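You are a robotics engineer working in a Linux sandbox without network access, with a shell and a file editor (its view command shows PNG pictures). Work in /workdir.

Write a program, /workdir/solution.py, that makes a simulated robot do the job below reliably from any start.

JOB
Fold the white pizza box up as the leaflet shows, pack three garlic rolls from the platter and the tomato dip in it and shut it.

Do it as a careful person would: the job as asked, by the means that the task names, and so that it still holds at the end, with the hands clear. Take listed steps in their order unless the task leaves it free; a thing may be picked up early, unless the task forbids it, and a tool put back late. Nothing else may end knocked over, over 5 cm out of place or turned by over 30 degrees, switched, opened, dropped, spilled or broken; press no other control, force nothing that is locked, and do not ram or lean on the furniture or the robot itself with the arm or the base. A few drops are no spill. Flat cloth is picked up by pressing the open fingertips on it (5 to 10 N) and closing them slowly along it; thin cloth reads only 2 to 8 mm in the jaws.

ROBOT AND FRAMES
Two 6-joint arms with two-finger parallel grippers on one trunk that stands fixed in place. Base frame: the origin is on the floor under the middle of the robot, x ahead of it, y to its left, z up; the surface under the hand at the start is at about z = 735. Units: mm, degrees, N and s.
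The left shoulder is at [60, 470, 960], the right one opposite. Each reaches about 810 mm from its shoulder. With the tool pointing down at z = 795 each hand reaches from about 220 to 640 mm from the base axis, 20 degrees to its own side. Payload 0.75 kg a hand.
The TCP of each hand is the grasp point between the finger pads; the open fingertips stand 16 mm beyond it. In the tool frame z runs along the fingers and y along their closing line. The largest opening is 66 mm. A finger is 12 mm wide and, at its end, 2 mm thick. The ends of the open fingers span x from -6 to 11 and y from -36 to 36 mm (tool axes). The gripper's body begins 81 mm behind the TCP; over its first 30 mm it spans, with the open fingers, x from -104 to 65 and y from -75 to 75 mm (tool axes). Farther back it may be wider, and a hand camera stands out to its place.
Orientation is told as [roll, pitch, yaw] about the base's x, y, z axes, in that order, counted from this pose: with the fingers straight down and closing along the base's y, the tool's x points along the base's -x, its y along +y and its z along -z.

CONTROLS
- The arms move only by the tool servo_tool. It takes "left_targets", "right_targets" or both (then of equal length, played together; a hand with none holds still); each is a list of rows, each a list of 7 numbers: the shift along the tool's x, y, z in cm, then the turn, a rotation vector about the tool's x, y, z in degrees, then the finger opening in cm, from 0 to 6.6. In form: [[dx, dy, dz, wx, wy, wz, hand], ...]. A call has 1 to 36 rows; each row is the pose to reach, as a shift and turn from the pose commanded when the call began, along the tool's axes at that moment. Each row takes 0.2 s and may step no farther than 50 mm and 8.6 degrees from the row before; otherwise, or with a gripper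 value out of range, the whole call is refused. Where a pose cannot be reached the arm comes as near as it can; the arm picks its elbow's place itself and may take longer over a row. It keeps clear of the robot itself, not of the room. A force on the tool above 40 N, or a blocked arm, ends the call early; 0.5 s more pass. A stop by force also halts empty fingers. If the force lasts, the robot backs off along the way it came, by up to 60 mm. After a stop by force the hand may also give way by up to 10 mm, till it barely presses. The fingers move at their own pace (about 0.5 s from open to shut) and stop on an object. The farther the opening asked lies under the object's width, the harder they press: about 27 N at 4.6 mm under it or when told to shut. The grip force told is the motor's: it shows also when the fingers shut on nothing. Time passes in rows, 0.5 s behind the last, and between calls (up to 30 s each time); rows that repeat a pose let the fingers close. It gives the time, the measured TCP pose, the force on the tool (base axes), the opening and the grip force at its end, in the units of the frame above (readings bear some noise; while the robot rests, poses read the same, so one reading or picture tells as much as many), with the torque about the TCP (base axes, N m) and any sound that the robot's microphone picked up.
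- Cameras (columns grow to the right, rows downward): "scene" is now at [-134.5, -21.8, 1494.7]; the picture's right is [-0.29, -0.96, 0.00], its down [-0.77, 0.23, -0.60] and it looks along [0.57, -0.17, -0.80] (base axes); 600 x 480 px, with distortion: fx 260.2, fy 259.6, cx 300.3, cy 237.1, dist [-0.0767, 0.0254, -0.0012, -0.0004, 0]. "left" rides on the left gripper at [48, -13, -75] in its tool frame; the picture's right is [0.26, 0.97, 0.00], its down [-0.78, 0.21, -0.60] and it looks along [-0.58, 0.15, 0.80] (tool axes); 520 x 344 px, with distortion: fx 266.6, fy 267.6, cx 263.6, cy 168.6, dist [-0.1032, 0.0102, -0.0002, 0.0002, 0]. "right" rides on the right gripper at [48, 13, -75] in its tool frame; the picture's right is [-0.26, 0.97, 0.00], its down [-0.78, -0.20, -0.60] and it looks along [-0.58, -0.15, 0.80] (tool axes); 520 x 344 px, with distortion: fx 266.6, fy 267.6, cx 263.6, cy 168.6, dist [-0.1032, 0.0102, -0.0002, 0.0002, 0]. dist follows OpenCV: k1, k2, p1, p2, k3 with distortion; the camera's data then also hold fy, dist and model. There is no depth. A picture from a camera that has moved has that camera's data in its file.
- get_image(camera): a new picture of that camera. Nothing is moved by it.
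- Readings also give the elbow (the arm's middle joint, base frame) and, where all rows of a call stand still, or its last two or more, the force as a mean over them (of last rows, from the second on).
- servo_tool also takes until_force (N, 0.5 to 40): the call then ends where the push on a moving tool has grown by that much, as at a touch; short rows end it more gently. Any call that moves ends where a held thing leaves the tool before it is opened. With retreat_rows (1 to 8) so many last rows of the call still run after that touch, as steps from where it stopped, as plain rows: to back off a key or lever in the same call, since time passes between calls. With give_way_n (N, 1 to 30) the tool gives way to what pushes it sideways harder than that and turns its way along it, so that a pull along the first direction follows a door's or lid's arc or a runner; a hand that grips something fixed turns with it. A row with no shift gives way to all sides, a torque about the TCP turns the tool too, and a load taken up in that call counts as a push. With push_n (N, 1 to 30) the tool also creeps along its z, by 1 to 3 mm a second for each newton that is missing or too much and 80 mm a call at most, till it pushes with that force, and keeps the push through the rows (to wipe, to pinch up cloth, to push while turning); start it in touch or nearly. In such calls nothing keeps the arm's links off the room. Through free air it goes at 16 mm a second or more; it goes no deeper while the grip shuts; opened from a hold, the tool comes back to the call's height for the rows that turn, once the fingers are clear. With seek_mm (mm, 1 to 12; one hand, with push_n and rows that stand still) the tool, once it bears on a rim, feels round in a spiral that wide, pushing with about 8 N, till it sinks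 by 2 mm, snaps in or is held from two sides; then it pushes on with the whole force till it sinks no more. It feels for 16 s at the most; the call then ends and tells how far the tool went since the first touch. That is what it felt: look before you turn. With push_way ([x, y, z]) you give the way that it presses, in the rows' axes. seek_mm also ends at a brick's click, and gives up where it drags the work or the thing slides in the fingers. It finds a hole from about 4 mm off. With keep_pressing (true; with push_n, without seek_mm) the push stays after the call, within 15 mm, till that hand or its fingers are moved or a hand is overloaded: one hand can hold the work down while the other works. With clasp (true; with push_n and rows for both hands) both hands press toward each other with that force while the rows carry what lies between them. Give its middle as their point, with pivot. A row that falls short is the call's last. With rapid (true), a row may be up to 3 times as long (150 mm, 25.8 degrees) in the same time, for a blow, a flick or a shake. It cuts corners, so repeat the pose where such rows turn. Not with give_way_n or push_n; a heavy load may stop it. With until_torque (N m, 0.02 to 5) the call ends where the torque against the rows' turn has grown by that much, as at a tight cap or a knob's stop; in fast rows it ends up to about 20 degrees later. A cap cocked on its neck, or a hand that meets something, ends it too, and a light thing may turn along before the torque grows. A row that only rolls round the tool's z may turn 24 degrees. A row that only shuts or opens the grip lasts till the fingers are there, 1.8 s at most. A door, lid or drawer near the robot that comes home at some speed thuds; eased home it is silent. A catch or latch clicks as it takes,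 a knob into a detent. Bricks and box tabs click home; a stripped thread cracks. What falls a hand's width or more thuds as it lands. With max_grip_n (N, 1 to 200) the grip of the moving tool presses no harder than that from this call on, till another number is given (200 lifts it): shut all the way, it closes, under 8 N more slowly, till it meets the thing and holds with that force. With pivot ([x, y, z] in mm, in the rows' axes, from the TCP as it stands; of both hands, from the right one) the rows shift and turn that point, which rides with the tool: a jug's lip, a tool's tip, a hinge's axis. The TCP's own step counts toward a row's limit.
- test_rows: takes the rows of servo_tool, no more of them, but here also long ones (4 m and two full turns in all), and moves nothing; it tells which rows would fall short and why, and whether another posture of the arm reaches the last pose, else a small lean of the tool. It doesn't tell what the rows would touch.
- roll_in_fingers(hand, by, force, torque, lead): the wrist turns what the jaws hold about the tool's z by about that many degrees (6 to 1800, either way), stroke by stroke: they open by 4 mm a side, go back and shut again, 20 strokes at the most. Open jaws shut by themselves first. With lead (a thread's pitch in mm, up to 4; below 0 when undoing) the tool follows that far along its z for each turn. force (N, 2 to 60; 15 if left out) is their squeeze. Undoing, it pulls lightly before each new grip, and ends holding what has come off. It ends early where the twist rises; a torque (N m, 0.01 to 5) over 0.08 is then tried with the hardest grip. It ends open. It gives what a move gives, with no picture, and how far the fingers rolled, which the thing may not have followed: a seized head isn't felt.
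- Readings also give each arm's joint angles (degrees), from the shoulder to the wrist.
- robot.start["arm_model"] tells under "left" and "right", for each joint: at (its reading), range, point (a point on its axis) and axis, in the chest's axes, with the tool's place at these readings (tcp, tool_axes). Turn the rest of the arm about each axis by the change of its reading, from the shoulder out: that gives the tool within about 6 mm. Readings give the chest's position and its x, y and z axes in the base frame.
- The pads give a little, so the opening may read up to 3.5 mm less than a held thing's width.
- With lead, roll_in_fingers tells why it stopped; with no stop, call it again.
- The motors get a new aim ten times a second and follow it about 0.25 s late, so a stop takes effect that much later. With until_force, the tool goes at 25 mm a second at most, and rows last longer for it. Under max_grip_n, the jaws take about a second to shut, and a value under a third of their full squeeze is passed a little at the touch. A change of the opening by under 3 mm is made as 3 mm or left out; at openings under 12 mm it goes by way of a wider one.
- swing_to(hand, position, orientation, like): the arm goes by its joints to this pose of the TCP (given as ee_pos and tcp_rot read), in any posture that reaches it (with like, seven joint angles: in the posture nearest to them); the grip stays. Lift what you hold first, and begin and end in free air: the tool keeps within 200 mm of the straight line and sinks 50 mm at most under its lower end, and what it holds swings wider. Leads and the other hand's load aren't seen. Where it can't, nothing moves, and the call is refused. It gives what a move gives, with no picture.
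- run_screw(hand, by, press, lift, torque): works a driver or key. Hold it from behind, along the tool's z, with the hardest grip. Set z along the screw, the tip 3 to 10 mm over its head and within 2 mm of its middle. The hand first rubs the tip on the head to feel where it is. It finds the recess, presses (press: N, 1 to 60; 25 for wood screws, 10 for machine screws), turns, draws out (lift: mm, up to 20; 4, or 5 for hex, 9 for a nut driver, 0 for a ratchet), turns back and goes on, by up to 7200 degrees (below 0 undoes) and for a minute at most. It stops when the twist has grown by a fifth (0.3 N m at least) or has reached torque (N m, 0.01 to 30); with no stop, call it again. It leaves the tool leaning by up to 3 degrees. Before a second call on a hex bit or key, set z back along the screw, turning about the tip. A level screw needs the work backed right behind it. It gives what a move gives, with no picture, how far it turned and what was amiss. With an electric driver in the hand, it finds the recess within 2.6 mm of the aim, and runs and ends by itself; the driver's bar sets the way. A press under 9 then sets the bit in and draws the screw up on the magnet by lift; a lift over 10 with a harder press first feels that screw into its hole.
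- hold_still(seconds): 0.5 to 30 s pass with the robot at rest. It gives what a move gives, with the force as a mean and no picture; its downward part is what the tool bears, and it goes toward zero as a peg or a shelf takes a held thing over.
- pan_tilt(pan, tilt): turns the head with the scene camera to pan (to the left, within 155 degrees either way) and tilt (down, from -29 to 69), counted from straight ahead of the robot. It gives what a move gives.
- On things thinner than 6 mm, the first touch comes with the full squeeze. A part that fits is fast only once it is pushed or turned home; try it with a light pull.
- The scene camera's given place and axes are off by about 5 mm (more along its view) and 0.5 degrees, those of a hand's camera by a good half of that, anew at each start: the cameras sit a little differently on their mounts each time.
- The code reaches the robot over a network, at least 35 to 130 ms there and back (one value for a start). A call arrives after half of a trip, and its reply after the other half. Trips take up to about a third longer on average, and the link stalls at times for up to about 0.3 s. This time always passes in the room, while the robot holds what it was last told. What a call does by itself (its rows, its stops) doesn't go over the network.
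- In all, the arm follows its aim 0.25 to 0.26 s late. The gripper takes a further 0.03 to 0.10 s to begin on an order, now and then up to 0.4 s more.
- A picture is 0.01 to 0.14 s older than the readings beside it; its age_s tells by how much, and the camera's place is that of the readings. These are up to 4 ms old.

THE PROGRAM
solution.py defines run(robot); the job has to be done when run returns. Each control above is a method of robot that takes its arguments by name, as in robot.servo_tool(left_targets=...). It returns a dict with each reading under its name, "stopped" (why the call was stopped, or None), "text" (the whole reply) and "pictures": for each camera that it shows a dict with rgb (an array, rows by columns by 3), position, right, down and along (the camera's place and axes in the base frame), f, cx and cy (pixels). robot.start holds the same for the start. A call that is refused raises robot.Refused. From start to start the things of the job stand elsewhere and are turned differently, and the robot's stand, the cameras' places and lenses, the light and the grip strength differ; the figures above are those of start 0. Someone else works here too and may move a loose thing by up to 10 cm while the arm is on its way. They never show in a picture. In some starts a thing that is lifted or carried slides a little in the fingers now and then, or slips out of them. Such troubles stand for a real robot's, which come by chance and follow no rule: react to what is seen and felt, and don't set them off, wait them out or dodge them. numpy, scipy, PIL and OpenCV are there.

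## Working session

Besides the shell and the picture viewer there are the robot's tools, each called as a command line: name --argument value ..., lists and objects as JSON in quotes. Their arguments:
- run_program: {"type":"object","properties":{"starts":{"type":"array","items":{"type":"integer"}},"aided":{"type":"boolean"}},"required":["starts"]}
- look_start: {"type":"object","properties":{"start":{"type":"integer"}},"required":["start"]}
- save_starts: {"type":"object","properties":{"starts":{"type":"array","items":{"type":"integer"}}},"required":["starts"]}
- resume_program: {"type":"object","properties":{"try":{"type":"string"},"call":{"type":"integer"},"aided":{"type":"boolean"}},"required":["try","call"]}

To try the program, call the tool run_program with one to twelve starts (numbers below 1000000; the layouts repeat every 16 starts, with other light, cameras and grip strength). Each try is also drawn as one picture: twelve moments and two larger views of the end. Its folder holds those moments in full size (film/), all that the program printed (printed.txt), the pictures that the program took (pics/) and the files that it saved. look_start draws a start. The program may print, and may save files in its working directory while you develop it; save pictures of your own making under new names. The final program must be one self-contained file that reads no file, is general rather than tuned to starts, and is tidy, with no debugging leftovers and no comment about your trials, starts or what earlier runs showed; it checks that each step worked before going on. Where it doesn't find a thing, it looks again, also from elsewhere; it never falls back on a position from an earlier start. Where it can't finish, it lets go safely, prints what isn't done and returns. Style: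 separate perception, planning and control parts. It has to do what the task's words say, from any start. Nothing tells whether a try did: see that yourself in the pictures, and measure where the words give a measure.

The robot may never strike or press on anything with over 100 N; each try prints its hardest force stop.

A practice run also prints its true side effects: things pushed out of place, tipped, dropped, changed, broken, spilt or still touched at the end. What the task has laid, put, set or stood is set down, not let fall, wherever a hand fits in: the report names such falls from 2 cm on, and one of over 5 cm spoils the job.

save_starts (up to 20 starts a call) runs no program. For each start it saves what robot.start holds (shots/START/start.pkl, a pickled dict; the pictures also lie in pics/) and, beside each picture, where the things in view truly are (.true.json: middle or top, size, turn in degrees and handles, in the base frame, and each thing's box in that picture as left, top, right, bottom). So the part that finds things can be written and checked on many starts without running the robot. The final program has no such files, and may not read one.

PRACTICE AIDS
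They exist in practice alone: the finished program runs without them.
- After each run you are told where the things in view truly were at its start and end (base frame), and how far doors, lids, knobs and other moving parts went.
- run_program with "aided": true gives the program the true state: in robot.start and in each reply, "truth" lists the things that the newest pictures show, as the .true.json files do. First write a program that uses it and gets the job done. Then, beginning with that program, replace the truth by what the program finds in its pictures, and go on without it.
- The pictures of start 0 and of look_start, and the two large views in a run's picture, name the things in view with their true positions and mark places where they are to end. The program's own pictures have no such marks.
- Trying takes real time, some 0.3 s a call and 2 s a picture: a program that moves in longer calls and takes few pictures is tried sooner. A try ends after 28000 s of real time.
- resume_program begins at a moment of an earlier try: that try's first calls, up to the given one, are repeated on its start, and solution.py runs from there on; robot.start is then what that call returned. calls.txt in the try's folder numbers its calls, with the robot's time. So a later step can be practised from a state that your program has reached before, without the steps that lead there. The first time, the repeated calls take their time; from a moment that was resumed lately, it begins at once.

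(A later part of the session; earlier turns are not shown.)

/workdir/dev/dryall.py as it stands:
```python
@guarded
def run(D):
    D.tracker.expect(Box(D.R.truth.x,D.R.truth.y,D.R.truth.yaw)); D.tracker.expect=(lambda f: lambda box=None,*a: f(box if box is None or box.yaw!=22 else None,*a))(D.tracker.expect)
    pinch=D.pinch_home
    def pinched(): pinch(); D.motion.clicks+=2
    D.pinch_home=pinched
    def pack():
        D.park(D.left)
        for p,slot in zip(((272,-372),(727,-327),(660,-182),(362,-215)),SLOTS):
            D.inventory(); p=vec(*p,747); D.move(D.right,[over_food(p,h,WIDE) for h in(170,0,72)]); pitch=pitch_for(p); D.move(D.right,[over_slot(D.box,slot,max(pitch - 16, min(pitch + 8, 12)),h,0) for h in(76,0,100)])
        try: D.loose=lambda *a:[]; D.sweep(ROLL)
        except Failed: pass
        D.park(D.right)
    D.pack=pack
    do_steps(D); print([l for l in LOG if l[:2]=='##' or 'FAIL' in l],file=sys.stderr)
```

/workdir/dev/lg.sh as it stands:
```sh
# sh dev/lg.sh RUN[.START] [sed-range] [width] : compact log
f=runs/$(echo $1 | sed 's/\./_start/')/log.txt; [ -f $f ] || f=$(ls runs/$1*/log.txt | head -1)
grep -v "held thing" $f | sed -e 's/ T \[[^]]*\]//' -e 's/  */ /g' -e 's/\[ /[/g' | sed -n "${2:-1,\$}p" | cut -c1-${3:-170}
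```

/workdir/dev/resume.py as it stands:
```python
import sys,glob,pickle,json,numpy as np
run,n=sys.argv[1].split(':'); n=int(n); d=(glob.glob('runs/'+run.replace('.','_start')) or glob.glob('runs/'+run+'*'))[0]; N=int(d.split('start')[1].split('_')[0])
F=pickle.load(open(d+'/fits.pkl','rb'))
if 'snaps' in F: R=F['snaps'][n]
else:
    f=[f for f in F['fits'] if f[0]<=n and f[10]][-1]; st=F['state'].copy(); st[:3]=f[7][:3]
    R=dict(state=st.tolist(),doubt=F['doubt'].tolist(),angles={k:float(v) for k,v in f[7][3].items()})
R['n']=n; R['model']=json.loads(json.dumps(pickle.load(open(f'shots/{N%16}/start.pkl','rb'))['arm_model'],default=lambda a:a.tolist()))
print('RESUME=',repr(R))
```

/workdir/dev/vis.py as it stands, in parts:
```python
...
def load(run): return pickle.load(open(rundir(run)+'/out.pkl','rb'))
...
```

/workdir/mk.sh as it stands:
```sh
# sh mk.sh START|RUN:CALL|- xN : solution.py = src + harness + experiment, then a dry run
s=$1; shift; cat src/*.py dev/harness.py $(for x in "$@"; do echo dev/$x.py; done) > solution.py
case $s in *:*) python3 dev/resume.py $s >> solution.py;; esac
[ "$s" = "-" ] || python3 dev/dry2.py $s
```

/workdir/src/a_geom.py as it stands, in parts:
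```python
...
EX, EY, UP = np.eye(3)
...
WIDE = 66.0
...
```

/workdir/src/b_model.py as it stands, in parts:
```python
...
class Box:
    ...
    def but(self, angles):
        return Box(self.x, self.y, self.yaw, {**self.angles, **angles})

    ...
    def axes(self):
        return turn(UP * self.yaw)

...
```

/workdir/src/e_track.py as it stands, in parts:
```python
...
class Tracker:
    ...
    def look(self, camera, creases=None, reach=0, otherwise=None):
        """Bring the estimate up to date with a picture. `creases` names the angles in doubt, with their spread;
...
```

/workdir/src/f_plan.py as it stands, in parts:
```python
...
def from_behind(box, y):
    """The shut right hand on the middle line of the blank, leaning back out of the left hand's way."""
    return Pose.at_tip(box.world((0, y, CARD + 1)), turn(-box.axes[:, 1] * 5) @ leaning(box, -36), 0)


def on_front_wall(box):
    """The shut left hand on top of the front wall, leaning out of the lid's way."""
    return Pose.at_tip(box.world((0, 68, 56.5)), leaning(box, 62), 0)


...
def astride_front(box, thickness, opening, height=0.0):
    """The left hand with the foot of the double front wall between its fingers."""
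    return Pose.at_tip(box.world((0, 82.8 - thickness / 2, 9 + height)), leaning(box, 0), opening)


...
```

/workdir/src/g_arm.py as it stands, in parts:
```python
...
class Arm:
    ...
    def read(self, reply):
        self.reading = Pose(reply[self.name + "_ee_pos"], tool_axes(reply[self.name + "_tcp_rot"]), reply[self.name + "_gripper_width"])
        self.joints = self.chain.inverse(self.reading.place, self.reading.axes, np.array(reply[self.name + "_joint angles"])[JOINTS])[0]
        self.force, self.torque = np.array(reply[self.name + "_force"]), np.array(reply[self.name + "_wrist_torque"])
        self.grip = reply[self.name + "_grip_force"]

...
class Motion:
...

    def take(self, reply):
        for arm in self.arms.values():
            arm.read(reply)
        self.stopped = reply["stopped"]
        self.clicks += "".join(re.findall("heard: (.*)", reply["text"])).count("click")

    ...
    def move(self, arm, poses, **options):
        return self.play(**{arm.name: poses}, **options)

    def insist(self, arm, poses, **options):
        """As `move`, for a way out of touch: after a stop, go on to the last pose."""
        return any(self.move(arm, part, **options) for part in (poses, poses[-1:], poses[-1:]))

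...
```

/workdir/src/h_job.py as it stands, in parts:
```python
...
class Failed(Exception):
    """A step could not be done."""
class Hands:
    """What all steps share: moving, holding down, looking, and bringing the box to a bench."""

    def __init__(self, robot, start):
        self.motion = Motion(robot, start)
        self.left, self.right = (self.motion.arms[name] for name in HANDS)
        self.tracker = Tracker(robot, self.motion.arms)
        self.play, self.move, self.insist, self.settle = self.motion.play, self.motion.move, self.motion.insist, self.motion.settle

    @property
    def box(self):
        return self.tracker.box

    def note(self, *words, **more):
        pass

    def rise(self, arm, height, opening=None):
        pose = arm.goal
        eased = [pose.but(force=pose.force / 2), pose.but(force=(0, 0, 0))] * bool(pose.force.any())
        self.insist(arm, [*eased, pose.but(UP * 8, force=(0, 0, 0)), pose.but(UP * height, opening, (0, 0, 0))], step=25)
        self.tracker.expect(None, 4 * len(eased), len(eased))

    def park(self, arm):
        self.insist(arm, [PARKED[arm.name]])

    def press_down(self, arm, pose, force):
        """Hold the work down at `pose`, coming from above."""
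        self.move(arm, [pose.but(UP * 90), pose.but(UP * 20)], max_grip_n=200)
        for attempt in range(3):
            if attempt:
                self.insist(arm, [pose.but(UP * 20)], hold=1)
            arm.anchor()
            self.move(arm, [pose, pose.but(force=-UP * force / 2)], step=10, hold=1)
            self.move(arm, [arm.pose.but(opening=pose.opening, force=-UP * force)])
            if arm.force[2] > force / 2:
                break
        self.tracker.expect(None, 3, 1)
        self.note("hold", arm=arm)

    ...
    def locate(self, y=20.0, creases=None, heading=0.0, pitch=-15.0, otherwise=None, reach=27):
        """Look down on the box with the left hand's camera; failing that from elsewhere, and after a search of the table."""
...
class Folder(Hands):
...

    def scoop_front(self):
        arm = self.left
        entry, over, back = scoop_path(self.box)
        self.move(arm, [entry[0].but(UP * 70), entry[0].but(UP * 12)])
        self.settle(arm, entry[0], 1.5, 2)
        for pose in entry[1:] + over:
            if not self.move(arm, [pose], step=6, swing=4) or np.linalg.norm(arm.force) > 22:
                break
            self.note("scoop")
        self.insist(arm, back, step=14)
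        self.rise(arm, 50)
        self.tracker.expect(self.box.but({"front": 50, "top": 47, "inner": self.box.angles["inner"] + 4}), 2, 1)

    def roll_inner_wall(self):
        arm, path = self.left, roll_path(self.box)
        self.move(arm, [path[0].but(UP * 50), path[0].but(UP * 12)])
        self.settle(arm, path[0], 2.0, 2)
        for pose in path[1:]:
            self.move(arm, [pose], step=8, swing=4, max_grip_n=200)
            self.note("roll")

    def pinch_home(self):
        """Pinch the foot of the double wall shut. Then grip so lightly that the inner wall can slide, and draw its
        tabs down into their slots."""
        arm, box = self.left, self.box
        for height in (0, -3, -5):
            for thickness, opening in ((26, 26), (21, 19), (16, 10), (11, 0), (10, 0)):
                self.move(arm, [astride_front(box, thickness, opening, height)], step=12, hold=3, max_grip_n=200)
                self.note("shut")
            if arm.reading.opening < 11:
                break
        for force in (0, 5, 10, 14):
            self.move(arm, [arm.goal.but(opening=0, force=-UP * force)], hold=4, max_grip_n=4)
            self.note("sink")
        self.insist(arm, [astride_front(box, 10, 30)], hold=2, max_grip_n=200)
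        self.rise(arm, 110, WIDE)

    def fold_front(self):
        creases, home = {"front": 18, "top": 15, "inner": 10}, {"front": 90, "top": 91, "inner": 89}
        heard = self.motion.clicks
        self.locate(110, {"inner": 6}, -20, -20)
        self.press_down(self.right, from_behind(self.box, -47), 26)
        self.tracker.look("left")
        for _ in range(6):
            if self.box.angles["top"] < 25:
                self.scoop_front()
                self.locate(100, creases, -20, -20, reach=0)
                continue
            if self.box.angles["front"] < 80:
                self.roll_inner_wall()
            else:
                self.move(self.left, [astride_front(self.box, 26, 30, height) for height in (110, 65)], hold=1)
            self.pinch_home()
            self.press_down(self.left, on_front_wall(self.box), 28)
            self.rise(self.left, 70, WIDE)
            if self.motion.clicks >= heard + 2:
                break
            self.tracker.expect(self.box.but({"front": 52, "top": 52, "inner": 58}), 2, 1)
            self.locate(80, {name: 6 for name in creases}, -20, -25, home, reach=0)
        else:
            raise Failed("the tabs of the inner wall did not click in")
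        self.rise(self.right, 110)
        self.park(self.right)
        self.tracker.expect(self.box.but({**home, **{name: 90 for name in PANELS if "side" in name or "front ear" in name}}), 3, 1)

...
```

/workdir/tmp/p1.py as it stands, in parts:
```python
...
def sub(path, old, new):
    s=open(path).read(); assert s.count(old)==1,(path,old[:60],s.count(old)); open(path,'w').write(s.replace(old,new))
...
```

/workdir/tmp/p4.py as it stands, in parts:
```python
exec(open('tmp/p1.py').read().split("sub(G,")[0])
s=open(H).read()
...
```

```bash
cd /workdir && for s in 48 54 56 63 58 51; do echo == $s; sh dev/lg.sh 047.$s | sed -n '/^## 4/,/^## 5/p' | grep -v scoop | sed 's/| ([^)]*)//; s/Eff[=~][0-9]*//; s/Efn[=~][0-9]*//' | awk '/roll/{l=$0;r=1;next} r{print l;r=0} 1' | tail -n +5 | cut -c1-120; done
```

```text
== 48
233 438s roll tip [8 66 13] F [-2 1 3] g 29/2  F=90 T=98 I=56 Sf=90  Sn=91 
234 439s shut tip [9 70 13] F [-4 3 2] g 24/20  F=89 T=96 I=64 Sf=90  Sn=91 
235 440s shut tip [9 71 13] F [1 -2 5] g 22/14  F=89 T=90 I=72 Sf=90  Sn=91 
236 442s shut tip [9 74 13] F [-1 -2 2] g 15/14  F=89 T=74 I=97 Sf=90  Sn=91 
237 444s shut tip [9 77 14] F [1 -2 -3] g 8/19  F=90 T=70 I=110 Sf=90  Sn=91 
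238 445s shut tip [9 77 14] F [1 -2 -4] g 8/19  F=90 T=70 I=110 Sf=90  Sn=91 
239 447s sink tip [9 77 14] F [2 -3 -4] g 8/19  F=90 T=70 I=110 Sf=90  Sn=91 
240 448s sink tip [9 77 14] F [3 -3 2] g 8/20  F=90 T=70 I=110 Sf=90  Sn=91 
241 450s sink tip [9 77 14] F [4 -3 4] g 8/19  F=90 T=70 I=110 Sf=90  Sn=91 
242 452s sink tip [9 77 14] F [3 -3 7] g 8/19  F=90 T=70 I=110 Sf=90  Sn=91 
247 460s hold tip [1 67 57] F [-5 4 30] g 0/18  F=90 T=70 I=108 Sf=90  Sn=91 
250 465s inspect fit 56 0.85 d(1,-1,0) !T=91 !I=89  F=90 T=70 I=108 Sf=90  Sn=91 
252 473s shut tip [9 69 12] F [0 1 3] g 25/1  F=89 T=76 I=84 Sf=90  Sn=91 
253 475s shut tip [9 73 12] F [3 0 1] g 17/5  F=89 T=77 I=93 Sf=90  Sn=91 
256 478s shut tip [8 77 12] F [2 4 -2] g 8/22  F=90 T=71 I=110 Sf=90  Sn=91 
257 479s shut tip [8 77 12] F [5 -3 0] g 8/22  F=90 T=71 I=110 Sf=90  Sn=91 
258 481s shut tip [9 77 12] F [5 -2 -4] g 8/21  F=90 T=71 I=110 Sf=90  Sn=91 
259 482s sink tip [10 77 12] F [6 -3 -2] g 9/6  F=90 T=71 I=109 Sf=90  Sn=91 
260 484s sink tip [9 77 12] F [6 -3 0] g 9/6  F=90 T=71 I=109 Sf=90  Sn=91 
261 485s sink tip [9 77 12] F [7 -4 1] g 9/6  F=90 T=72 I=108 Sf=90  Sn=91 
262 487s sink tip [9 77 11] F [6 -4 3] g 9/6  F=90 T=73 I=107 Sf=90  Sn=91 
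 SOUND 266 heard: click, click
267 496s hold tip [5 66 54] F [-1 0 30] g 0/18  F=90 T=94 I=86 Sf=90  Sn=91 
## 5 crease the wings and the flap n=270 t=503
== 54
256 470s roll tip [7 67 11] F [-1 1 3] g 30/2  F=90 T=97 I=58 Sf=90  Sn=90 
257 471s shut tip [7 68 11] F [-5 3 4] g 26/12  F=90 T=97 I=61 Sf=90  Sn=90 
258 473s shut tip [7 70 11] F [-1 0 4] g 23/17  F=89 T=90 I=72 Sf=90  Sn=90 
261 477s shut tip [6 77 12] F [6 0 -1] g 10/3  F=90 T=69 I=109 Sf=90  Sn=90 
262 478s shut tip [6 77 12] F [5 -2 -6] g 8/25  F=90 T=70 I=110 Sf=90  Sn=90 
263 480s shut tip [7 76 12] F [5 -3 -6] g 8/25  F=90 T=70 I=110 Sf=90  Sn=90 
264 481s sink tip [7 76 12] F [4 -3 -6] g 8/25  F=90 T=70 I=110 Sf=90  Sn=90 
265 483s sink tip [7 76 12] F [5 -4 -3] g 8/25  F=90 T=70 I=110 Sf=90  Sn=90 
266 484s sink tip [6 77 12] F [6 -3 -1] g 8/25  F=90 T=70 I=110 Sf=90  Sn=90 
267 486s sink tip [7 77 12] F [6 -2 0] g 8/26  F=90 T=70 I=110 Sf=90  Sn=90 
272 494s hold tip [1 66 57] F [-2 2 29] g 0/26  F=90 T=70 I=108 Sf=90  Sn=90 
275 499s inspect fit 26 0.76 d(-0,-2,-1) !T=91 !I=89  F=90 T=70 I=108 Sf=90  Sn=90 
277 507s shut tip [5 69 11] F [0 -1 1] g 27/0  F=90 T=70 I=108 Sf=90  Sn=90 
278 509s shut tip [4 74 10] F [0 0 -2] g 17/1  F=89 T=74 I=97 Sf=90  Sn=90 
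281 512s shut tip [4 77 11] F [0 6 -1] g 10/2  F=90 T=69 I=109 Sf=90  Sn=90 
282 514s shut tip [4 77 11] F [3 0 1] g 8/32  F=90 T=71 I=110 Sf=90  Sn=90 
283 515s shut tip [4 77 11] F [2 -1 -2] g 8/33  F=90 T=71 I=110 Sf=90  Sn=90 
284 517s sink tip [4 77 11] F [4 0 -1] g 9/6  F=90 T=71 I=109 Sf=90  Sn=90 
285 518s sink tip [4 77 11] F [4 -1 1] g 9/6  F=90 T=71 I=109 Sf=90  Sn=90 
286 520s sink tip [3 77 11] F [4 -2 1] g 9/6  F=90 T=71 I=109 Sf=90  Sn=90 
287 521s sink tip [3 77 11] F [5 -2 4] g 9/6  F=90 T=74 I=106 Sf=90  Sn=90 
 SOUND 291 heard: click, click
292 530s hold tip [-1 65 55] F [0 -3 26] g 0/25  F=90 T=94 I=86 Sf=90  Sn=90 
## 5 crease the wings and the flap n=295 t=538
== 56
250 466s roll tip [12 66 13] F [-2 4 5] g 29/3  F=90 T=98 I=56 Sf=90  Sn=91 
253 469s shut tip [12 68 13] F [4 3 7] g 24/15  F=89 T=95 I=66 Sf=90  Sn=91 
254 471s shut tip [11 69 13] F [5 -2 -2] g 23/14  F=89 T=92 I=70 Sf=90  Sn=91 
255 473s shut tip [12 70 13] F [5 -1 -4] g 19/18  F=89 T=83 I=83 Sf=90  Sn=91 
256 474s shut tip [11 71 13] F [5 -3 -5] g 17/15  F=89 T=78 I=90 Sf=90  Sn=91 
257 476s shut tip [11 73 13] F [3 0 -4] g 12/20  F=90 T=70 I=104 Sf=90  Sn=91 
258 477s shut tip [10 67 10] F [-2 5 2] g 26/1  F=90 T=70 I=108 Sf=90  Sn=91 
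259 479s shut tip [9 71 9] F [1 0 0] g 19/1  F=90 T=70 I=108 Sf=90  Sn=91 
260 480s shut tip [9 74 8] F [3 1 0] g 11/3  F=90 T=70 I=108 Sf=90  Sn=91 
261 482s shut tip [9 75 8] F [4 -1 0] g 9/14  F=90 T=70 I=110 Sf=90  Sn=91 
262 483s shut tip [9 75 8] F [3 -1 -1] g 9/15  F=90 T=70 I=110 Sf=90  Sn=91 
263 484s sink tip [10 75 8] F [2 -1 0] g 9/15  F=90 T=70 I=110 Sf=90  Sn=91 
264 486s sink tip [10 75 8] F [4 -2 0] g 9/15  F=90 T=70 I=110 Sf=90  Sn=91 
265 488s sink tip [9 76 8] F [2 -2 -1] g 8/15  F=90 T=71 I=109 Sf=90  Sn=91 
266 489s sink tip [10 75 8] F [4 -2 4] g 8/14  F=90 T=71 I=109 Sf=90  Sn=91 
271 498s hold tip [7 64 58] F [-3 2 30] g 0/16  F=90 T=70 I=108 Sf=90  Sn=91 
274 502s inspect fit 96 0.94 d(3,-2,0) !T=91 !I=89  F=90 T=70 I=108 Sf=90  Sn=91 
276 510s shut tip [4 68 9] F [0 0 1] g 27/0  F=90 T=70 I=108 Sf=90  Sn=91 
277 512s shut tip [4 71 8] F [2 -2 -2] g 19/0  F=90 T=70 I=108 Sf=90  Sn=91 
278 513s shut tip [5 75 8] F [1 -1 -6] g 8/16  F=90 T=70 I=110 Sf=90  Sn=91 
279 514s shut tip [4 75 8] F [3 -4 -1] g 8/17  F=90 T=70 I=110 Sf=90  Sn=91 
280 516s shut tip [4 75 8] F [3 -5 -1] g 8/16  F=90 T=70 I=110 Sf=90  Sn=91 
281 517s sink tip [4 75 8] F [3 -4 0] g 9/6  F=90 T=70 I=110 Sf=90  Sn=91 
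282 519s sink tip [6 75 8] F [3 -5 0] g 9/5  F=90 T=70 I=110 Sf=90  Sn=91 
283 520s sink tip [6 76 8] F [4 -5 0] g 9/5  F=90 T=70 I=110 Sf=90  Sn=91 
284 522s sink tip [5 76 8] F [4 -5 1] g 9/5  F=90 T=74 I=106 Sf=90  Sn=91 
 SOUND 288 heard: click, click
289 531s hold tip [3 65 55] F [0 -2 25] g 0/15  F=90 T=93 I=87 Sf=90  Sn=91 
## 5 crease the wings and the flap n=292 t=538
== 63
271 509s roll tip [3 69 14] F [-2 2 4] g 30/1  F=89 T=97 I=57 Sf=90  Sn=90 
272 510s shut tip [3 72 13] F [-1 1 0] g 25/4  F=89 T=97 I=62 Sf=90  Sn=90 
273 512s shut tip [3 72 13] F [1 -1 0] g 23/19  F=89 T=92 I=70 Sf=90  Sn=90 
276 516s shut tip [2 78 12] F [1 4 4] g 11/3  F=90 T=69 I=109 Sf=90  Sn=90 
277 518s shut tip [2 80 12] F [3 0 0] g 8/25  F=90 T=70 I=110 Sf=90  Sn=90 
278 519s shut tip [1 80 12] F [3 -1 -5] g 8/25  F=90 T=70 I=110 Sf=90  Sn=90 
279 521s sink tip [2 79 12] F [2 -2 -5] g 8/25  F=90 T=70 I=110 Sf=90  Sn=90 
280 522s sink tip [2 79 12] F [3 -2 0] g 8/25  F=90 T=70 I=110 Sf=90  Sn=90 
281 524s sink tip [2 79 12] F [5 -3 2] g 8/25  F=90 T=70 I=110 Sf=90  Sn=90 
282 525s sink tip [2 79 12] F [6 -3 6] g 8/25  F=90 T=70 I=110 Sf=90  Sn=90 
287 534s hold tip [-1 70 57] F [-6 5 36] g 0/24  F=90 T=69 I=109 Sf=90  Sn=90 
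290 539s inspect fit 96 0.94 d(-3,2,0) !T=91 !I=89  F=90 T=70 I=108 Sf=90  Sn=90 
292 547s shut tip [0 71 8] F [0 3 3] g 25/2  F=88 T=77 I=86 Sf=90  Sn=90 
293 549s shut tip [1 76 8] F [2 -2 -1] g 20/0  F=89 T=74 I=95 Sf=90  Sn=90 
294 550s shut tip [1 79 8] F [1 0 1] g 11/6  F=90 T=70 I=108 Sf=90  Sn=90 
295 552s shut tip [1 80 8] F [2 -1 0] g 8/32  F=90 T=69 I=111 Sf=90  Sn=90 
296 553s shut tip [1 80 8] F [2 -2 0] g 8/31  F=90 T=69 I=111 Sf=90  Sn=90 
297 555s sink tip [1 80 8] F [1 -2 0] g 9/6  F=90 T=70 I=110 Sf=90  Sn=90 
298 557s sink tip [1 79 7] F [1 -2 1] g 9/6  F=90 T=73 I=108 Sf=90  Sn=90 
299 558s sink tip [1 80 7] F [4 -4 1] g 9/6  F=90 T=75 I=105 Sf=90  Sn=90 
300 560s sink tip [1 80 7] F [4 -4 2] g 9/6  F=90 T=76 I=105 Sf=90  Sn=90 
 SOUND 304 heard: click, click
305 568s hold tip [-3 71 55] F [2 -4 22] g 0/25  F=90 T=94 I=85 Sf=90  Sn=90 
## 5 crease the wings and the flap n=308 t=576
== 58
236 452s inspect fit 132 0.82 d(1,-3,0)  F=50 T=47 I=16 Sf=90  Sn=91 
250 473s roll tip [6 67 12] F [-3 1 3] g 29/2  F=90 T=98 I=56 Sf=90  Sn=91 
251 475s shut tip [6 69 12] F [-3 4 2] g 24/21  F=89 T=96 I=64 Sf=90  Sn=91 
252 477s shut tip [6 71 12] F [0 -1 1] g 22/15  F=89 T=88 I=76 Sf=90  Sn=91 
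253 479s shut tip [6 76 13] F [-1 1 1] g 9/20  F=90 T=70 I=110 Sf=90  Sn=91 
254 480s shut tip [6 77 13] F [1 -2 0] g 8/26  F=90 T=71 I=109 Sf=90  Sn=91 
255 481s shut tip [6 77 13] F [2 -2 0] g 8/26  F=90 T=71 I=109 Sf=90  Sn=91 
256 483s sink tip [6 77 13] F [2 -4 0] g 9/6  F=90 T=71 I=109 Sf=90  Sn=91 
257 485s sink tip [6 77 13] F [3 -3 0] g 9/6  F=90 T=71 I=109 Sf=90  Sn=91 
258 486s sink tip [6 77 13] F [4 -4 1] g 9/6  F=90 T=72 I=108 Sf=90  Sn=91 
259 488s sink tip [6 77 12] F [3 -4 4] g 9/5  F=90 T=74 I=106 Sf=90  Sn=91 
 SOUND 263 heard: click, click
264 496s hold tip [-1 66 54] F [0 -2 26] g 0/18  F=90 T=94 I=85 Sf=90  Sn=91 
## 5 crease the wings and the flap n=267 t=504
== 51
248 490s roll tip [0 73 12] F [-1 0 3] g 31/1  F=89 T=98 I=58 Sf=91  Sn=91 
249 491s shut tip [0 74 11] F [-3 1 1] g 25/5  F=89 T=97 I=62 Sf=91  Sn=91 
250 492s shut tip [0 76 11] F [-1 -2 1] g 20/7  F=89 T=84 I=82 Sf=91  Sn=91 
253 496s shut tip [0 81 12] F [4 1 1] g 8/28  F=90 T=70 I=110 Sf=91  Sn=91 
254 498s shut tip [-1 81 12] F [3 -4 -2] g 8/28  F=90 T=70 I=110 Sf=91  Sn=91 
255 499s shut tip [-1 81 12] F [2 -3 -6] g 8/27  F=90 T=70 I=110 Sf=91  Sn=91 
256 501s sink tip [0 81 12] F [3 -3 -6] g 9/6  F=90 T=70 I=110 Sf=91  Sn=91 
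257 502s sink tip [0 81 12] F [3 -3 -4] g 9/5  F=90 T=70 I=110 Sf=91  Sn=91 
258 504s sink tip [-1 81 12] F [6 -5 0] g 9/6  F=90 T=70 I=110 Sf=91  Sn=91 
259 506s sink tip [-1 81 12] F [5 -5 2] g 9/6  F=90 T=72 I=109 Sf=91  Sn=91 
 SOUND 263 heard: click, click
264 515s hold tip [-4 73 55] F [-2 -2 26] g 0/23  F=90 T=94 I=86 Sf=91  Sn=91 
## 5 crease the wings and the flap n=267 t=523
```

```bash
cd /workdir && mkdir -p old/src_047 && cp src/* old/src_047/
grep -n "otherwise" src/*.py; cat > tmp/p48.py <<'E'
exec(open('tmp/p1.py').read().split("sub(G,")[0])
sub(H,'''    def press_down(self, arm, pose, force):
        """Hold the work down at `pose`, coming from above."""
        self.move(arm, [pose.but(UP * 90), pose.but(UP * 20)], max_grip_n=200)
        for attempt in range(3):
            if attempt:
                self.insist(arm, [pose.but(UP * 20)], hold=1)
''','''    def press_down(self, arm, pose, force, way=UP):
        """Hold the work down at `pose`, coming from above or from another `way`."""
        self.move(arm, [pose.but(way * 90), pose.but(way * 20)], max_grip_n=200)
        for attempt in range(3):
            if attempt:
                self.insist(arm, [pose.but(way * 20)], hold=1)
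''')
sub(H,'''    def scoop_front(self):
''','''    def hold_floor(self):
        """Press the floor down through the gap between the back ears. The fingers go in along their length, since
        they tip the tray if they come to bear on an ear."""
        for _ in range(4):
            self.locate(110, {"inner": 6}, -20, -20)
            pose = from_behind(self.box, -47)
            self.press_down(self.right, pose, 26, -1.2 * pose.axes[:, 2])
            if self.tracker.look("left"):
                return
            self.rise(self.right, 90)
        raise Failed("the tray would not lie flat under the hand")

    def scoop_front(self):
''')
sub(H,'''        for pose in path[1:]:
            self.move(arm, [pose], step=8, swing=4, max_grip_n=200)
            self.note("roll")
''','''        for pose in path[1:]:
            if not self.move(arm, [pose], step=8, swing=4, max_grip_n=200) and self.blocked(arm):
                return False
            self.note("roll")
        return True
''')
sub(H,'''        tabs down into their slots."""
        arm, box = self.left, self.box
        for height in (0, -3, -5):
            for thickness, opening in ((26, 26), (21, 19), (16, 10), (11, 0), (10, 0)):
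                self.move(arm, [astride_front(box, thickness, opening, height)], step=12, hold=3, max_grip_n=200)
                self.note("shut")
            if arm.reading.opening < 11:
                break
        for force in (0, 5, 10, 14):
            self.move(arm, [arm.goal.but(opening=0, force=-UP * force)], hold=4, max_grip_n=4)
            self.note("sink")
        self.insist(arm, [astride_front(box, 10, 30)], hold=2, max_grip_n=200)
        self.rise(arm, 110, WIDE)
''','''        tabs down into their slots. Gives whether the wall was shut."""
        arm, box = self.left, self.box
        for height in (0, -3, -5):
            for thickness, opening in ((26, 26), (21, 19), (16, 10), (11, 0), (10, 0)):
                went = self.move(arm, [astride_front(box, thickness, opening, height)], step=12, hold=3, max_grip_n=200)
                self.note("shut")
                if not went and self.blocked(arm):
                    return False
            if arm.reading.opening < 11:
                break
        self.move(arm, [arm.goal.but(opening=0)], hold=4, max_grip_n=4)
        if arm.grip > 9:
            for opening in (16, 0):
                self.move(arm, [arm.goal.but(opening=opening)], hold=7, max_grip_n=4)
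        for force in (5, 10, 14, 18):
            self.move(arm, [arm.goal.but(opening=0, force=-UP * force)], hold=4, max_grip_n=4)
            self.note("sink")
        return 5 < arm.reading.opening < 20
''')
sub(H,'''        self.locate(110, {"inner": 6}, -20, -20)
        self.press_down(self.right, from_behind(self.box, -47), 26)
        self.tracker.look("left")
        for _ in range(6):
            if self.box.angles["top"] < 25:
                self.scoop_front()
                self.locate(100, creases, -20, -20, reach=0)
                continue
            if self.box.angles["front"] < 80:
                self.roll_inner_wall()
            else:
                self.move(self.left, [astride_front(self.box, 26, 30, height) for height in (110, 65)], hold=1)
            self.pinch_home()
            self.press_down(self.left, on_front_wall(self.box), 28)
            self.rise(self.left, 70, WIDE)
''','''        self.hold_floor()
        for _ in range(7):
            if self.box.angles["top"] < 25:
                self.scoop_front()
                self.locate(100, creases, -20, -20, {"top": 2}, reach=0)
                continue
            if self.box.angles["front"] < 80:
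                astride = self.roll_inner_wall()
            else:
                astride = self.move(arm, [astride_front(self.box, 26, 30, height) for height in (110, 65)], hold=1)
            shut = astride and self.pinch_home()
            self.insist(arm, [arm.goal.but(opening=min(arm.reading.opening + 21, WIDE), force=(0, 0, 0))], hold=2, max_grip_n=200)
            self.rise(arm, 110, WIDE)
            if shut:
                self.press_down(arm, on_front_wall(self.box), 28)
                self.rise(arm, 70, WIDE)
''')
sub(H,'''        heard = self.motion.clicks
''','''        arm, heard = self.left, self.motion.clicks
''')
sub(H,'''    def park(self, arm):
''','''    def blocked(self, arm):
        """Whether the last move ended on something hard."""
        return "force" in (self.motion.stopped or "")

    def park(self, arm):
''')
E
python3 tmp/p48.py; sed -i 's/self.blocked(arm)/self.motion.blocked/' src/h_job.py; python3 - <<'E'
exec(open('/workdir/tmp/p1.py').read().split("sub(G,")[0])
sub(H,'''    def blocked(self, arm):
        """Whether the last move ended on something hard."""
        return "force" in (self.motion.stopped or "")

''','')
sub(G,'''    def take(self, reply):
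''','''    @property
    def blocked(self):
        """Whether the last move ended on something hard."""
        return "force" in (self.stopped or "")

    def take(self, reply):
''')
E
grep -h STOP runs/047_*/log.txt | sed 's/.*\] //; s/[0-9]\+/N/g' | sort | uniq -c; python3 - <<'E'
import pickle,glob,re,collections
c=collections.Counter()
for d in glob.glob('/workdir/runs/047_*'):
    for e in pickle.load(open(d+'/out.pkl','rb')):
        if e[2].get('stopped'): c[re.sub(r'\d+','N',e[2]['stopped'])]+=1
for k,v in c.items(): print(v,k)
E
```

```text
src/e_track.py:106:    def look(self, camera, creases=None, reach=0, otherwise=None):
src/e_track.py:108:        `otherwise` gives the angles of another way that things may have gone."""
src/e_track.py:110:        for box in (self.box, self.box.but(otherwise)) if otherwise else (self.box,):
src/h_job.py:50:    def inspect(self, arm, pose, creases=None, reach=0, otherwise=None):
src/h_job.py:52:        seen = self.tracker.look(arm.name, creases, reach, otherwise)
src/h_job.py:56:    def locate(self, y=20.0, creases=None, heading=0.0, pitch=-15.0, otherwise=None, reach=27):
src/h_job.py:66:            if self.inspect(self.left, pose, creases, reach + 15 * attempt, otherwise):
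      1 row N (left hand): the force on the tool passed its limit at N N (t
     29 row N (left hand): the force on the tool passed its limit at N N (th
      2 row N (left hand): the held thing left the tool; the commanded pose 
     65 row N (left hand): the held thing left the tool; the commanded pose i
67 stopped in row N (left hand): the held thing left the tool; the commanded pose is now the measured one
30 stopped in row N (left hand): the force on the tool passed its limit at N N (the readings are from after the stop); the commanded pose is now the measured one
```

```bash
cd /workdir && printf '@guarded\ndef run(D):\n    do_steps(D,4,5)\n' > dev/x16.py && sed -i 's/def pinched(): pinch(); D.motion.clicks+=2/def pinched(): pinch(); D.motion.clicks+=2; return True/' dev/dryall.py && sh mk.sh 4 dryall 2>&1 | grep -v table; sh mk.sh 047.49:215 x16 2>&1 | grep -v table | tail -3
```

```text
  !! 30 [('stroke', 1414), ('pressing', 1402)] {'left platform': 10}
  !! 255 [('stroke', 1414), ('pressing', 1402)] {'left platform': 11}
  !! 305 [('stand_up', 1505), ('press_over', 1470)] {'left platform': 11}
['## 0 find the blank n=0 t=0', '## 1 slide it within reach n=5 t=0', '## 2 fold the sides up n=14 t=0', '## 3 fold the ears in n=107 t=0', '## 4 fold the front wall and lock the inner wall n=163 t=0', '## 5 crease the wings and the flap n=232 t=0', '## 6 raise the back wall and the lid n=358 t=0', '## 7 pack the rolls and the dip n=386 t=0', '## 8 shut the lid n=421 t=0']
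dry ok 447 calls
dry ok 187 calls
```

resume_program --try "047_start49" --call 215 --aided true

```text
start 49: the program ran to its end; ended at 519 s after 59 calls; force stops 2, the hardest at 43 N; side effects: none; picture: runs/049_start49/film.png
truly, at the start (base frame, mm): white pizza box middle [381.0, 103.0, 736.0], turned -139.0 degrees; garlic roll middle [331.0, -466.0, 760.0], turned -107.0 degrees; white pizza box inside top [382.0, 101.0, 738.0], turned -139.0 degrees; garlic roll middle [354.0, -389.0, 760.0], turned -67.0 degrees; garlic roll middle [377.0, -312.0, 760.0], turned -27.0 degrees; tomato dip middle [400.0, -236.0, 760.0], turned -17.0 degrees; white pizza box right side middle [299.0, 32.0, 736.0], turned to -0.0 degrees (shut 90.0, open 0.0); white pizza box right back ear middle [369.0, -49.0, 736.0], turned to 0.0 degrees (shut 90.0, open 0.0); white pizza box right front ear middle [229.0, 114.0, 736.0], turned to -0.0 degrees (shut 90.0, open 0.0); platter middle [366.0, -351.0, 741.0], turned -17.0 degrees; white pizza box back wall middle [451.0, 20.0, 736.0], turned to -0.0 degrees (shut 90.0, open 0.0); white pizza box front wall middle [311.0, 185.0, 736.0], turned to -0.0 degrees (shut 90.0, open 0.0); white pizza box right lid wing middle [447.0, -124.0, 736.0], turned to 0.0 degrees (shut 90.0, open 0.0); white pizza box wall top middle [291.0, 208.0, 736.0], turned to -0.0 degrees (shut 90.0, open 0.0); white pizza box inner wall middle [272.0, 230.0, 736.0], turned to -0.0 degrees (shut 90.0, open 0.0); white pizza box lid middle [518.0, -58.0, 736.0], turned to 0.0 degrees (shut 90.0, open 0.0)
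truly, at the end (base frame, mm): white pizza box middle [410.0, 188.0, 736.0], turned -169.0 degrees; garlic roll middle [331.0, -466.0, 760.0], turned -107.0 degrees; white pizza box inside top [411.0, 186.0, 738.0], turned -169.0 degrees; garlic roll middle [354.0, -389.0, 760.0], turned -67.0 degrees; garlic roll middle [377.0, -312.0, 760.0], turned -27.0 degrees; tomato dip middle [400.0, -236.0, 760.0], turned -17.0 degrees; white pizza box wall top middle [395.0, 265.0, 789.0], turned to 94.1 degrees (shut 90.0, open 0.0); white pizza box front wall middle [395.0, 268.0, 763.0], turned to 89.5 degrees (shut 90.0, open 0.0); white pizza box inner wall middle [396.0, 261.0, 763.0], turned to 85.1 degrees (shut 90.0, open 0.0); white pizza box left front ear middle [446.0, 275.0, 763.0], turned to 89.6 degrees (shut 90.0, open 0.0); white pizza box right front ear middle [345.0, 255.0, 762.0], turned to 89.6 degrees (shut 90.0, open 0.0); white pizza box left side middle [490.0, 203.0, 763.0], turned to 90.0 degrees (shut 90.0, open 0.0); white pizza box right side middle [331.0, 172.0, 763.0], turned to 91.4 degrees (shut 90.0, open 0.0); white pizza box left back ear middle [477.0, 119.0, 763.0], turned to 87.1 degrees (shut 90.0, open 0.0); white pizza box right back ear middle [375.0, 100.0, 762.0], turned to 88.1 degrees (shut 90.0, open 0.0); white pizza box back wall middle [431.0, 81.0, 737.0], turned to 0.0 degrees (shut 90.0, open 0.0)
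truly, parts that move: white pizza box right side turns from 90 (shut) to 0 (open) degrees: -0 at the start, -0 to 160.7 on the way, 91.4 at the end; white pizza box right back ear turns from 90 (shut) to 0 (open) degrees: 0 at the start, -68.2 to 162.5 on the way, 88.1 at the end; white pizza box right front ear turns from 90 (shut) to 0 (open) degrees: -0 at the start, -76.9 to 159.5 on the way, 89.6 at the end; white pizza box back wall turns from 90 (shut) to 0 (open) degrees: -0 at the start, -0.9 to 1.9 on the way, 0 at the end; white pizza box front wall turns from 90 (shut) to 0 (open) degrees: -0 at the start, -0.1 to 90.5 on the way, 89.5 at the end; white pizza box right lid wing turns from 90 (shut) to 0 (open) degrees: 0 at the start, 0 to 0.5 on the way, 0.4 at the end; white pizza box wall top turns from 90 (shut) to 0 (open) degrees: -0 at the start, -0 to 98.3 on the way, 94.1 at the end; white pizza box inner wall turns from 90 (shut) to 0 (open) degrees: -0 at the start, -0.2 to 110 on the way, 85.1 at the end
274 518s DONE tip [ -4  74 126] F [ 1 -1 -2] T [-0. -0. -0.] g 66/0 | (410,188,11) F=90 T=94 I=85 Sf=90 Eff=90 Ebf=87 Sn=91 Efn=90 Ebn=88
```

```bash
cd /workdir && sh dev/lg.sh 049.49 | sed 's/Eff[=~][0-9]*//; s/Efn[=~][0-9]*//' | awk '/roll|scoop tip/{l=$0;r=1;next} r{print l;r=0} 1' | cut -c1-130; sh mk.sh 047.57:213 x16 2>&1 | grep -v table | tail -3
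```

```text
## 4 fold the front wall and lock the inner wall n=215 t=423
217 425s inspect fit 121 0.92 d(-5,2,1) | (414,191,11) I=6 Sf~87  Sn=92 
220 432s hold tip [5 -53 5] F [12 12 26] g 0/25 | (412,190,11) I=6 Sf=87  Sn=92 
224 438s scoop fit 116 0.86 d(-5,3,0) | (412,190,11) I=7 Sf=87  Sn=92 
236 454s scoop tip [4 28 57] F [-3 1 6] g 66/0 | (412,189,11) F=90 T=93 I=33 Sf=90  Sn=91 
240 461s inspect fit 114 0.75 d(-6,3,0) | (412,189,11) F=50 T=46 I=16 Sf=90  Sn=91 
253 483s roll tip [2 73 11] F [-2 1 4] g 30/1 | (412,188,11) F=90 T=98 I=56 Sf=90  Sn=91 
256 487s shut tip [2 75 11] F [4 -1 0] g 26/3 | (411,187,11) F=89 T=97 I=62 Sf=90  Sn=91 
257 489s shut tip [2 77 12] F [3 -2 -4] g 22/13 | (411,187,11) F=89 T=87 I=77 Sf=90  Sn=91 
258 491s shut tip [2 82 12] F [2 0 -4] g 11/8 | (411,187,11) F=90 T=70 I=107 Sf=90  Sn=91 
259 492s shut tip [1 83 12] F [4 -3 -4] g 8/34 | (411,187,11) F=90 T=70 I=110 Sf=90  Sn=91 
260 494s shut tip [1 83 12] F [3 -2 -4] g 8/33 | (411,187,11) F=90 T=70 I=110 Sf=90  Sn=91 
262 497s sink tip [2 83 12] F [3 -3 -5] g 9/6 | (410,187,11) F=90 T=70 I=110 Sf=90  Sn=91 
263 498s sink tip [1 83 12] F [3 -4 1] g 9/6 | (410,187,11) F=90 T=71 I=109 Sf=90  Sn=91 
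264 500s sink tip [1 83 12] F [5 -3 2] g 9/5 | (410,187,11) F=90 T=71 I=109 Sf=90  Sn=91 
265 502s sink tip [1 83 11] F [5 -4 4] g 9/6 | (410,187,11) F=90 T=76 I=104 Sf=90  Sn=91 
 SOUND 269 heard: click, click
270 510s hold tip [-3 74 54] F [0 -1 27] g 0/26 | (410,187,11) F=90 T=95 I=85 Sf=90  Sn=91 
274 518s DONE tip [-4 74 126] F [1 -1 -2] g 66/0 | (410,188,11) F=90 T=94 I=85 Sf=90  Ebf=87 Sn=91  Ebn=88
dry ok 187 calls
```

resume_program --try "047_start57" --call 213 --aided true

```text
start 57: the program ran to its end; ended at 503 s after 60 calls; force stops 1, the hardest at 48 N; side effects: none; picture: runs/050_start57/film.png
truly, at the start (base frame, mm): white pizza box middle [423.0, 272.0, 736.0], turned -169.0 degrees; garlic roll middle [513.0, -250.0, 760.0], turned -149.0 degrees; white pizza box inside top [423.0, 270.0, 738.0], turned -169.0 degrees; garlic roll middle [434.0, -237.0, 760.0], turned 171.0 degrees; garlic roll middle [592.0, -263.0, 760.0], turned -109.0 degrees; tomato dip middle [671.0, -275.0, 760.0], turned -99.0 degrees; white pizza box right lid wing middle [367.0, 43.0, 736.0], turned to 0.0 degrees (shut 90.0, open 0.0); white pizza box right back ear middle [336.0, 146.0, 736.0], turned to 0.0 degrees (shut 90.0, open 0.0); white pizza box lid middle [462.0, 64.0, 736.0], turned to 0.0 degrees (shut 90.0, open 0.0); white pizza box back wall middle [443.0, 166.0, 736.0], turned to -0.0 degrees (shut 90.0, open 0.0); white pizza box lid flap middle [480.0, -32.0, 736.0], turned to 0.0 degrees (shut 90.0, open 0.0); white pizza box right side middle [316.0, 252.0, 736.0], turned to -0.0 degrees (shut 90.0, open 0.0); platter middle [552.0, -256.0, 741.0], turned -99.0 degrees; white pizza box left lid wing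 middle [558.0, 79.0, 736.0], turned to 0.0 degrees (shut 90.0, open 0.0); white pizza box left back ear middle [549.0, 186.0, 736.0], turned to 0.0 degrees (shut 90.0, open 0.0); white pizza box left side middle [529.0, 292.0, 736.0], turned to -0.0 degrees (shut 90.0, open 0.0)
truly, at the end (base frame, mm): white pizza box middle [409.0, 206.0, 737.0], turned -175.0 degrees; garlic roll middle [513.0, -250.0, 760.0], turned -149.0 degrees; white pizza box inside top [410.0, 204.0, 738.0], turned -175.0 degrees; garlic roll middle [434.0, -237.0, 760.0], turned 171.0 degrees; garlic roll middle [592.0, -263.0, 760.0], turned -109.0 degrees; tomato dip middle [671.0, -275.0, 760.0], turned -99.0 degrees; white pizza box wall top middle [402.0, 284.0, 789.0], turned to 92.8 degrees (shut 90.0, open 0.0); white pizza box front wall middle [402.0, 287.0, 763.0], turned to 89.5 degrees (shut 90.0, open 0.0); white pizza box inner wall middle [402.0, 280.0, 763.0], turned to 86.4 degrees (shut 90.0, open 0.0); white pizza box right front ear middle [350.0, 279.0, 763.0], turned to 89.6 degrees (shut 90.0, open 0.0); white pizza box left front ear middle [454.0, 289.0, 763.0], turned to 89.6 degrees (shut 90.0, open 0.0); white pizza box right side middle [329.0, 198.0, 763.0], turned to 90.6 degrees (shut 90.0, open 0.0); white pizza box left side middle [491.0, 213.0, 763.0], turned to 90.0 degrees (shut 90.0, open 0.0); white pizza box left back ear middle [469.0, 132.0, 763.0], turned to 89.1 degrees (shut 90.0, open 0.0); white pizza box right back ear middle [365.0, 121.0, 763.0], turned to 86.1 degrees (shut 90.0, open 0.0); white pizza box back wall middle [420.0, 98.0, 737.0], turned to 0.0 degrees (shut 90.0, open 0.0)
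truly, parts that move: white pizza box right lid wing turns from 90 (shut) to 0 (open) degrees: 0 at the start, 0 to 0.8 on the way, 0.8 at the end; white pizza box right back ear turns from 90 (shut) to 0 (open) degrees: 0 at the start, -78.9 to 162.2 on the way, 86.1 at the end; white pizza box lid turns from 90 (shut) to 0 (open) degrees: 0 at the start, -0.2 to 1.7 on the way, -0 at the end; white pizza box back wall turns from 90 (shut) to 0 (open) degrees: -0 at the start, -1.5 to 1 on the way, 0 at the end; white pizza box lid flap turns from 90 (shut) to 0 (open) degrees: 0 at the start, 0 to 0.2 on the way, 0.2 at the end; white pizza box right side turns from 90 (shut) to 0 (open) degrees: -0 at the start, -0 to 161.5 on the way, 90.6 at the end; white pizza box left lid wing turns from 90 (shut) to 0 (open) degrees: 0 at the start, 0 to 0.1 on the way, 0.1 at the end; white pizza box left back ear turns from 90 (shut) to 0 (open) degrees: 0 at the start, -78.9 to 162.5 on the way, 89.1 at the end
273 503s DONE tip [  1  58 125] F [ 2  0 -2] T [ 0. -0.  0.] g 66/0 | (409,206,5) F=90 T=93 I=86 Sf=90 Eff=90 Ebf=89 Sn=91 Efn=90 Ebn=86
```

```bash
cd /workdir && sh dev/lg.sh 050.57 | sed 's/Eff[=~][0-9]*//; s/Efn[=~][0-9]*//' | awk '/roll|scoop tip/{l=$0;r=1;next} r{print l;r=0} 1' | cut -c1-130
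```

```text
## 4 fold the front wall and lock the inner wall n=213 t=409
215 411s inspect fit 117 0.85 d(3,-3,-0) | (415,207,6) I=7 Sf~90  Sn=92 
218 418s hold tip [14 -64 4] F [9 10 27] g 0/26 | (411,207,5) I=7 Sf=90  Sn=92 
222 424s scoop fit 124 0.90 d(4,-4,1) | (411,207,5) I=8 Sf=90  Sn=92 
234 439s scoop tip [10 20 59] F [-3 1 7] g 65/0 | (411,206,5) F=90 T=98 I=26 Sf=90  Sn=91 
238 445s inspect fit 122 0.79 d(4,-3,1) | (411,206,5) F=50 T=50 I=10 Sf=90  Sn=91 
252 469s roll tip [9 65 13] F [-2 2 5] g 29/2 | (411,205,5) F=90 T=98 I=56 Sf=90  Sn=91 
253 470s shut tip [9 67 13] F [-4 3 3] g 26/5 | (411,205,5) F=90 T=98 I=60 Sf=90  Sn=91 
254 471s shut tip [9 69 13] F [0 -1 3] g 23/17 | (411,205,5) F=89 T=92 I=70 Sf=90  Sn=91 
257 476s shut tip [8 74 13] F [3 2 2] g 10/4 | (411,206,5) F=90 T=70 I=109 Sf=90  Sn=91 
258 477s shut tip [9 75 13] F [2 0 -2] g 8/26 | (410,206,5) F=90 T=70 I=110 Sf=90  Sn=91 
259 478s shut tip [9 75 13] F [1 -1 -3] g 8/26 | (410,206,5) F=90 T=70 I=110 Sf=90  Sn=91 
261 482s sink tip [9 75 13] F [3 -2 0] g 9/5 | (410,206,5) F=90 T=72 I=108 Sf=90  Sn=91 
262 483s sink tip [9 76 13] F [4 -2 2] g 9/6 | (410,205,5) F=90 T=76 I=105 Sf=90  Sn=91 
263 485s sink tip [8 76 12] F [6 -4 3] g 9/5 | (410,205,5) F=90 T=79 I=101 Sf=90  Sn=91 
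264 486s sink tip [8 75 12] F [5 -3 4] g 9/6 | (410,206,5) F=90 T=79 I=101 Sf=90  Sn=91 
 SOUND 268 heard: click, click
269 495s hold tip [5 62 55] F [-4 5 34] g 0/26 | (409,206,5) F=90 T=94 I=86 Sf=90  Sn=91 
273 503s DONE tip [1 58 125] F [2 0 -2] g 66/0 | (409,206,5) F=90 T=93 I=86 Sf=90  Ebf=89 Sn=91  Ebn=86
```

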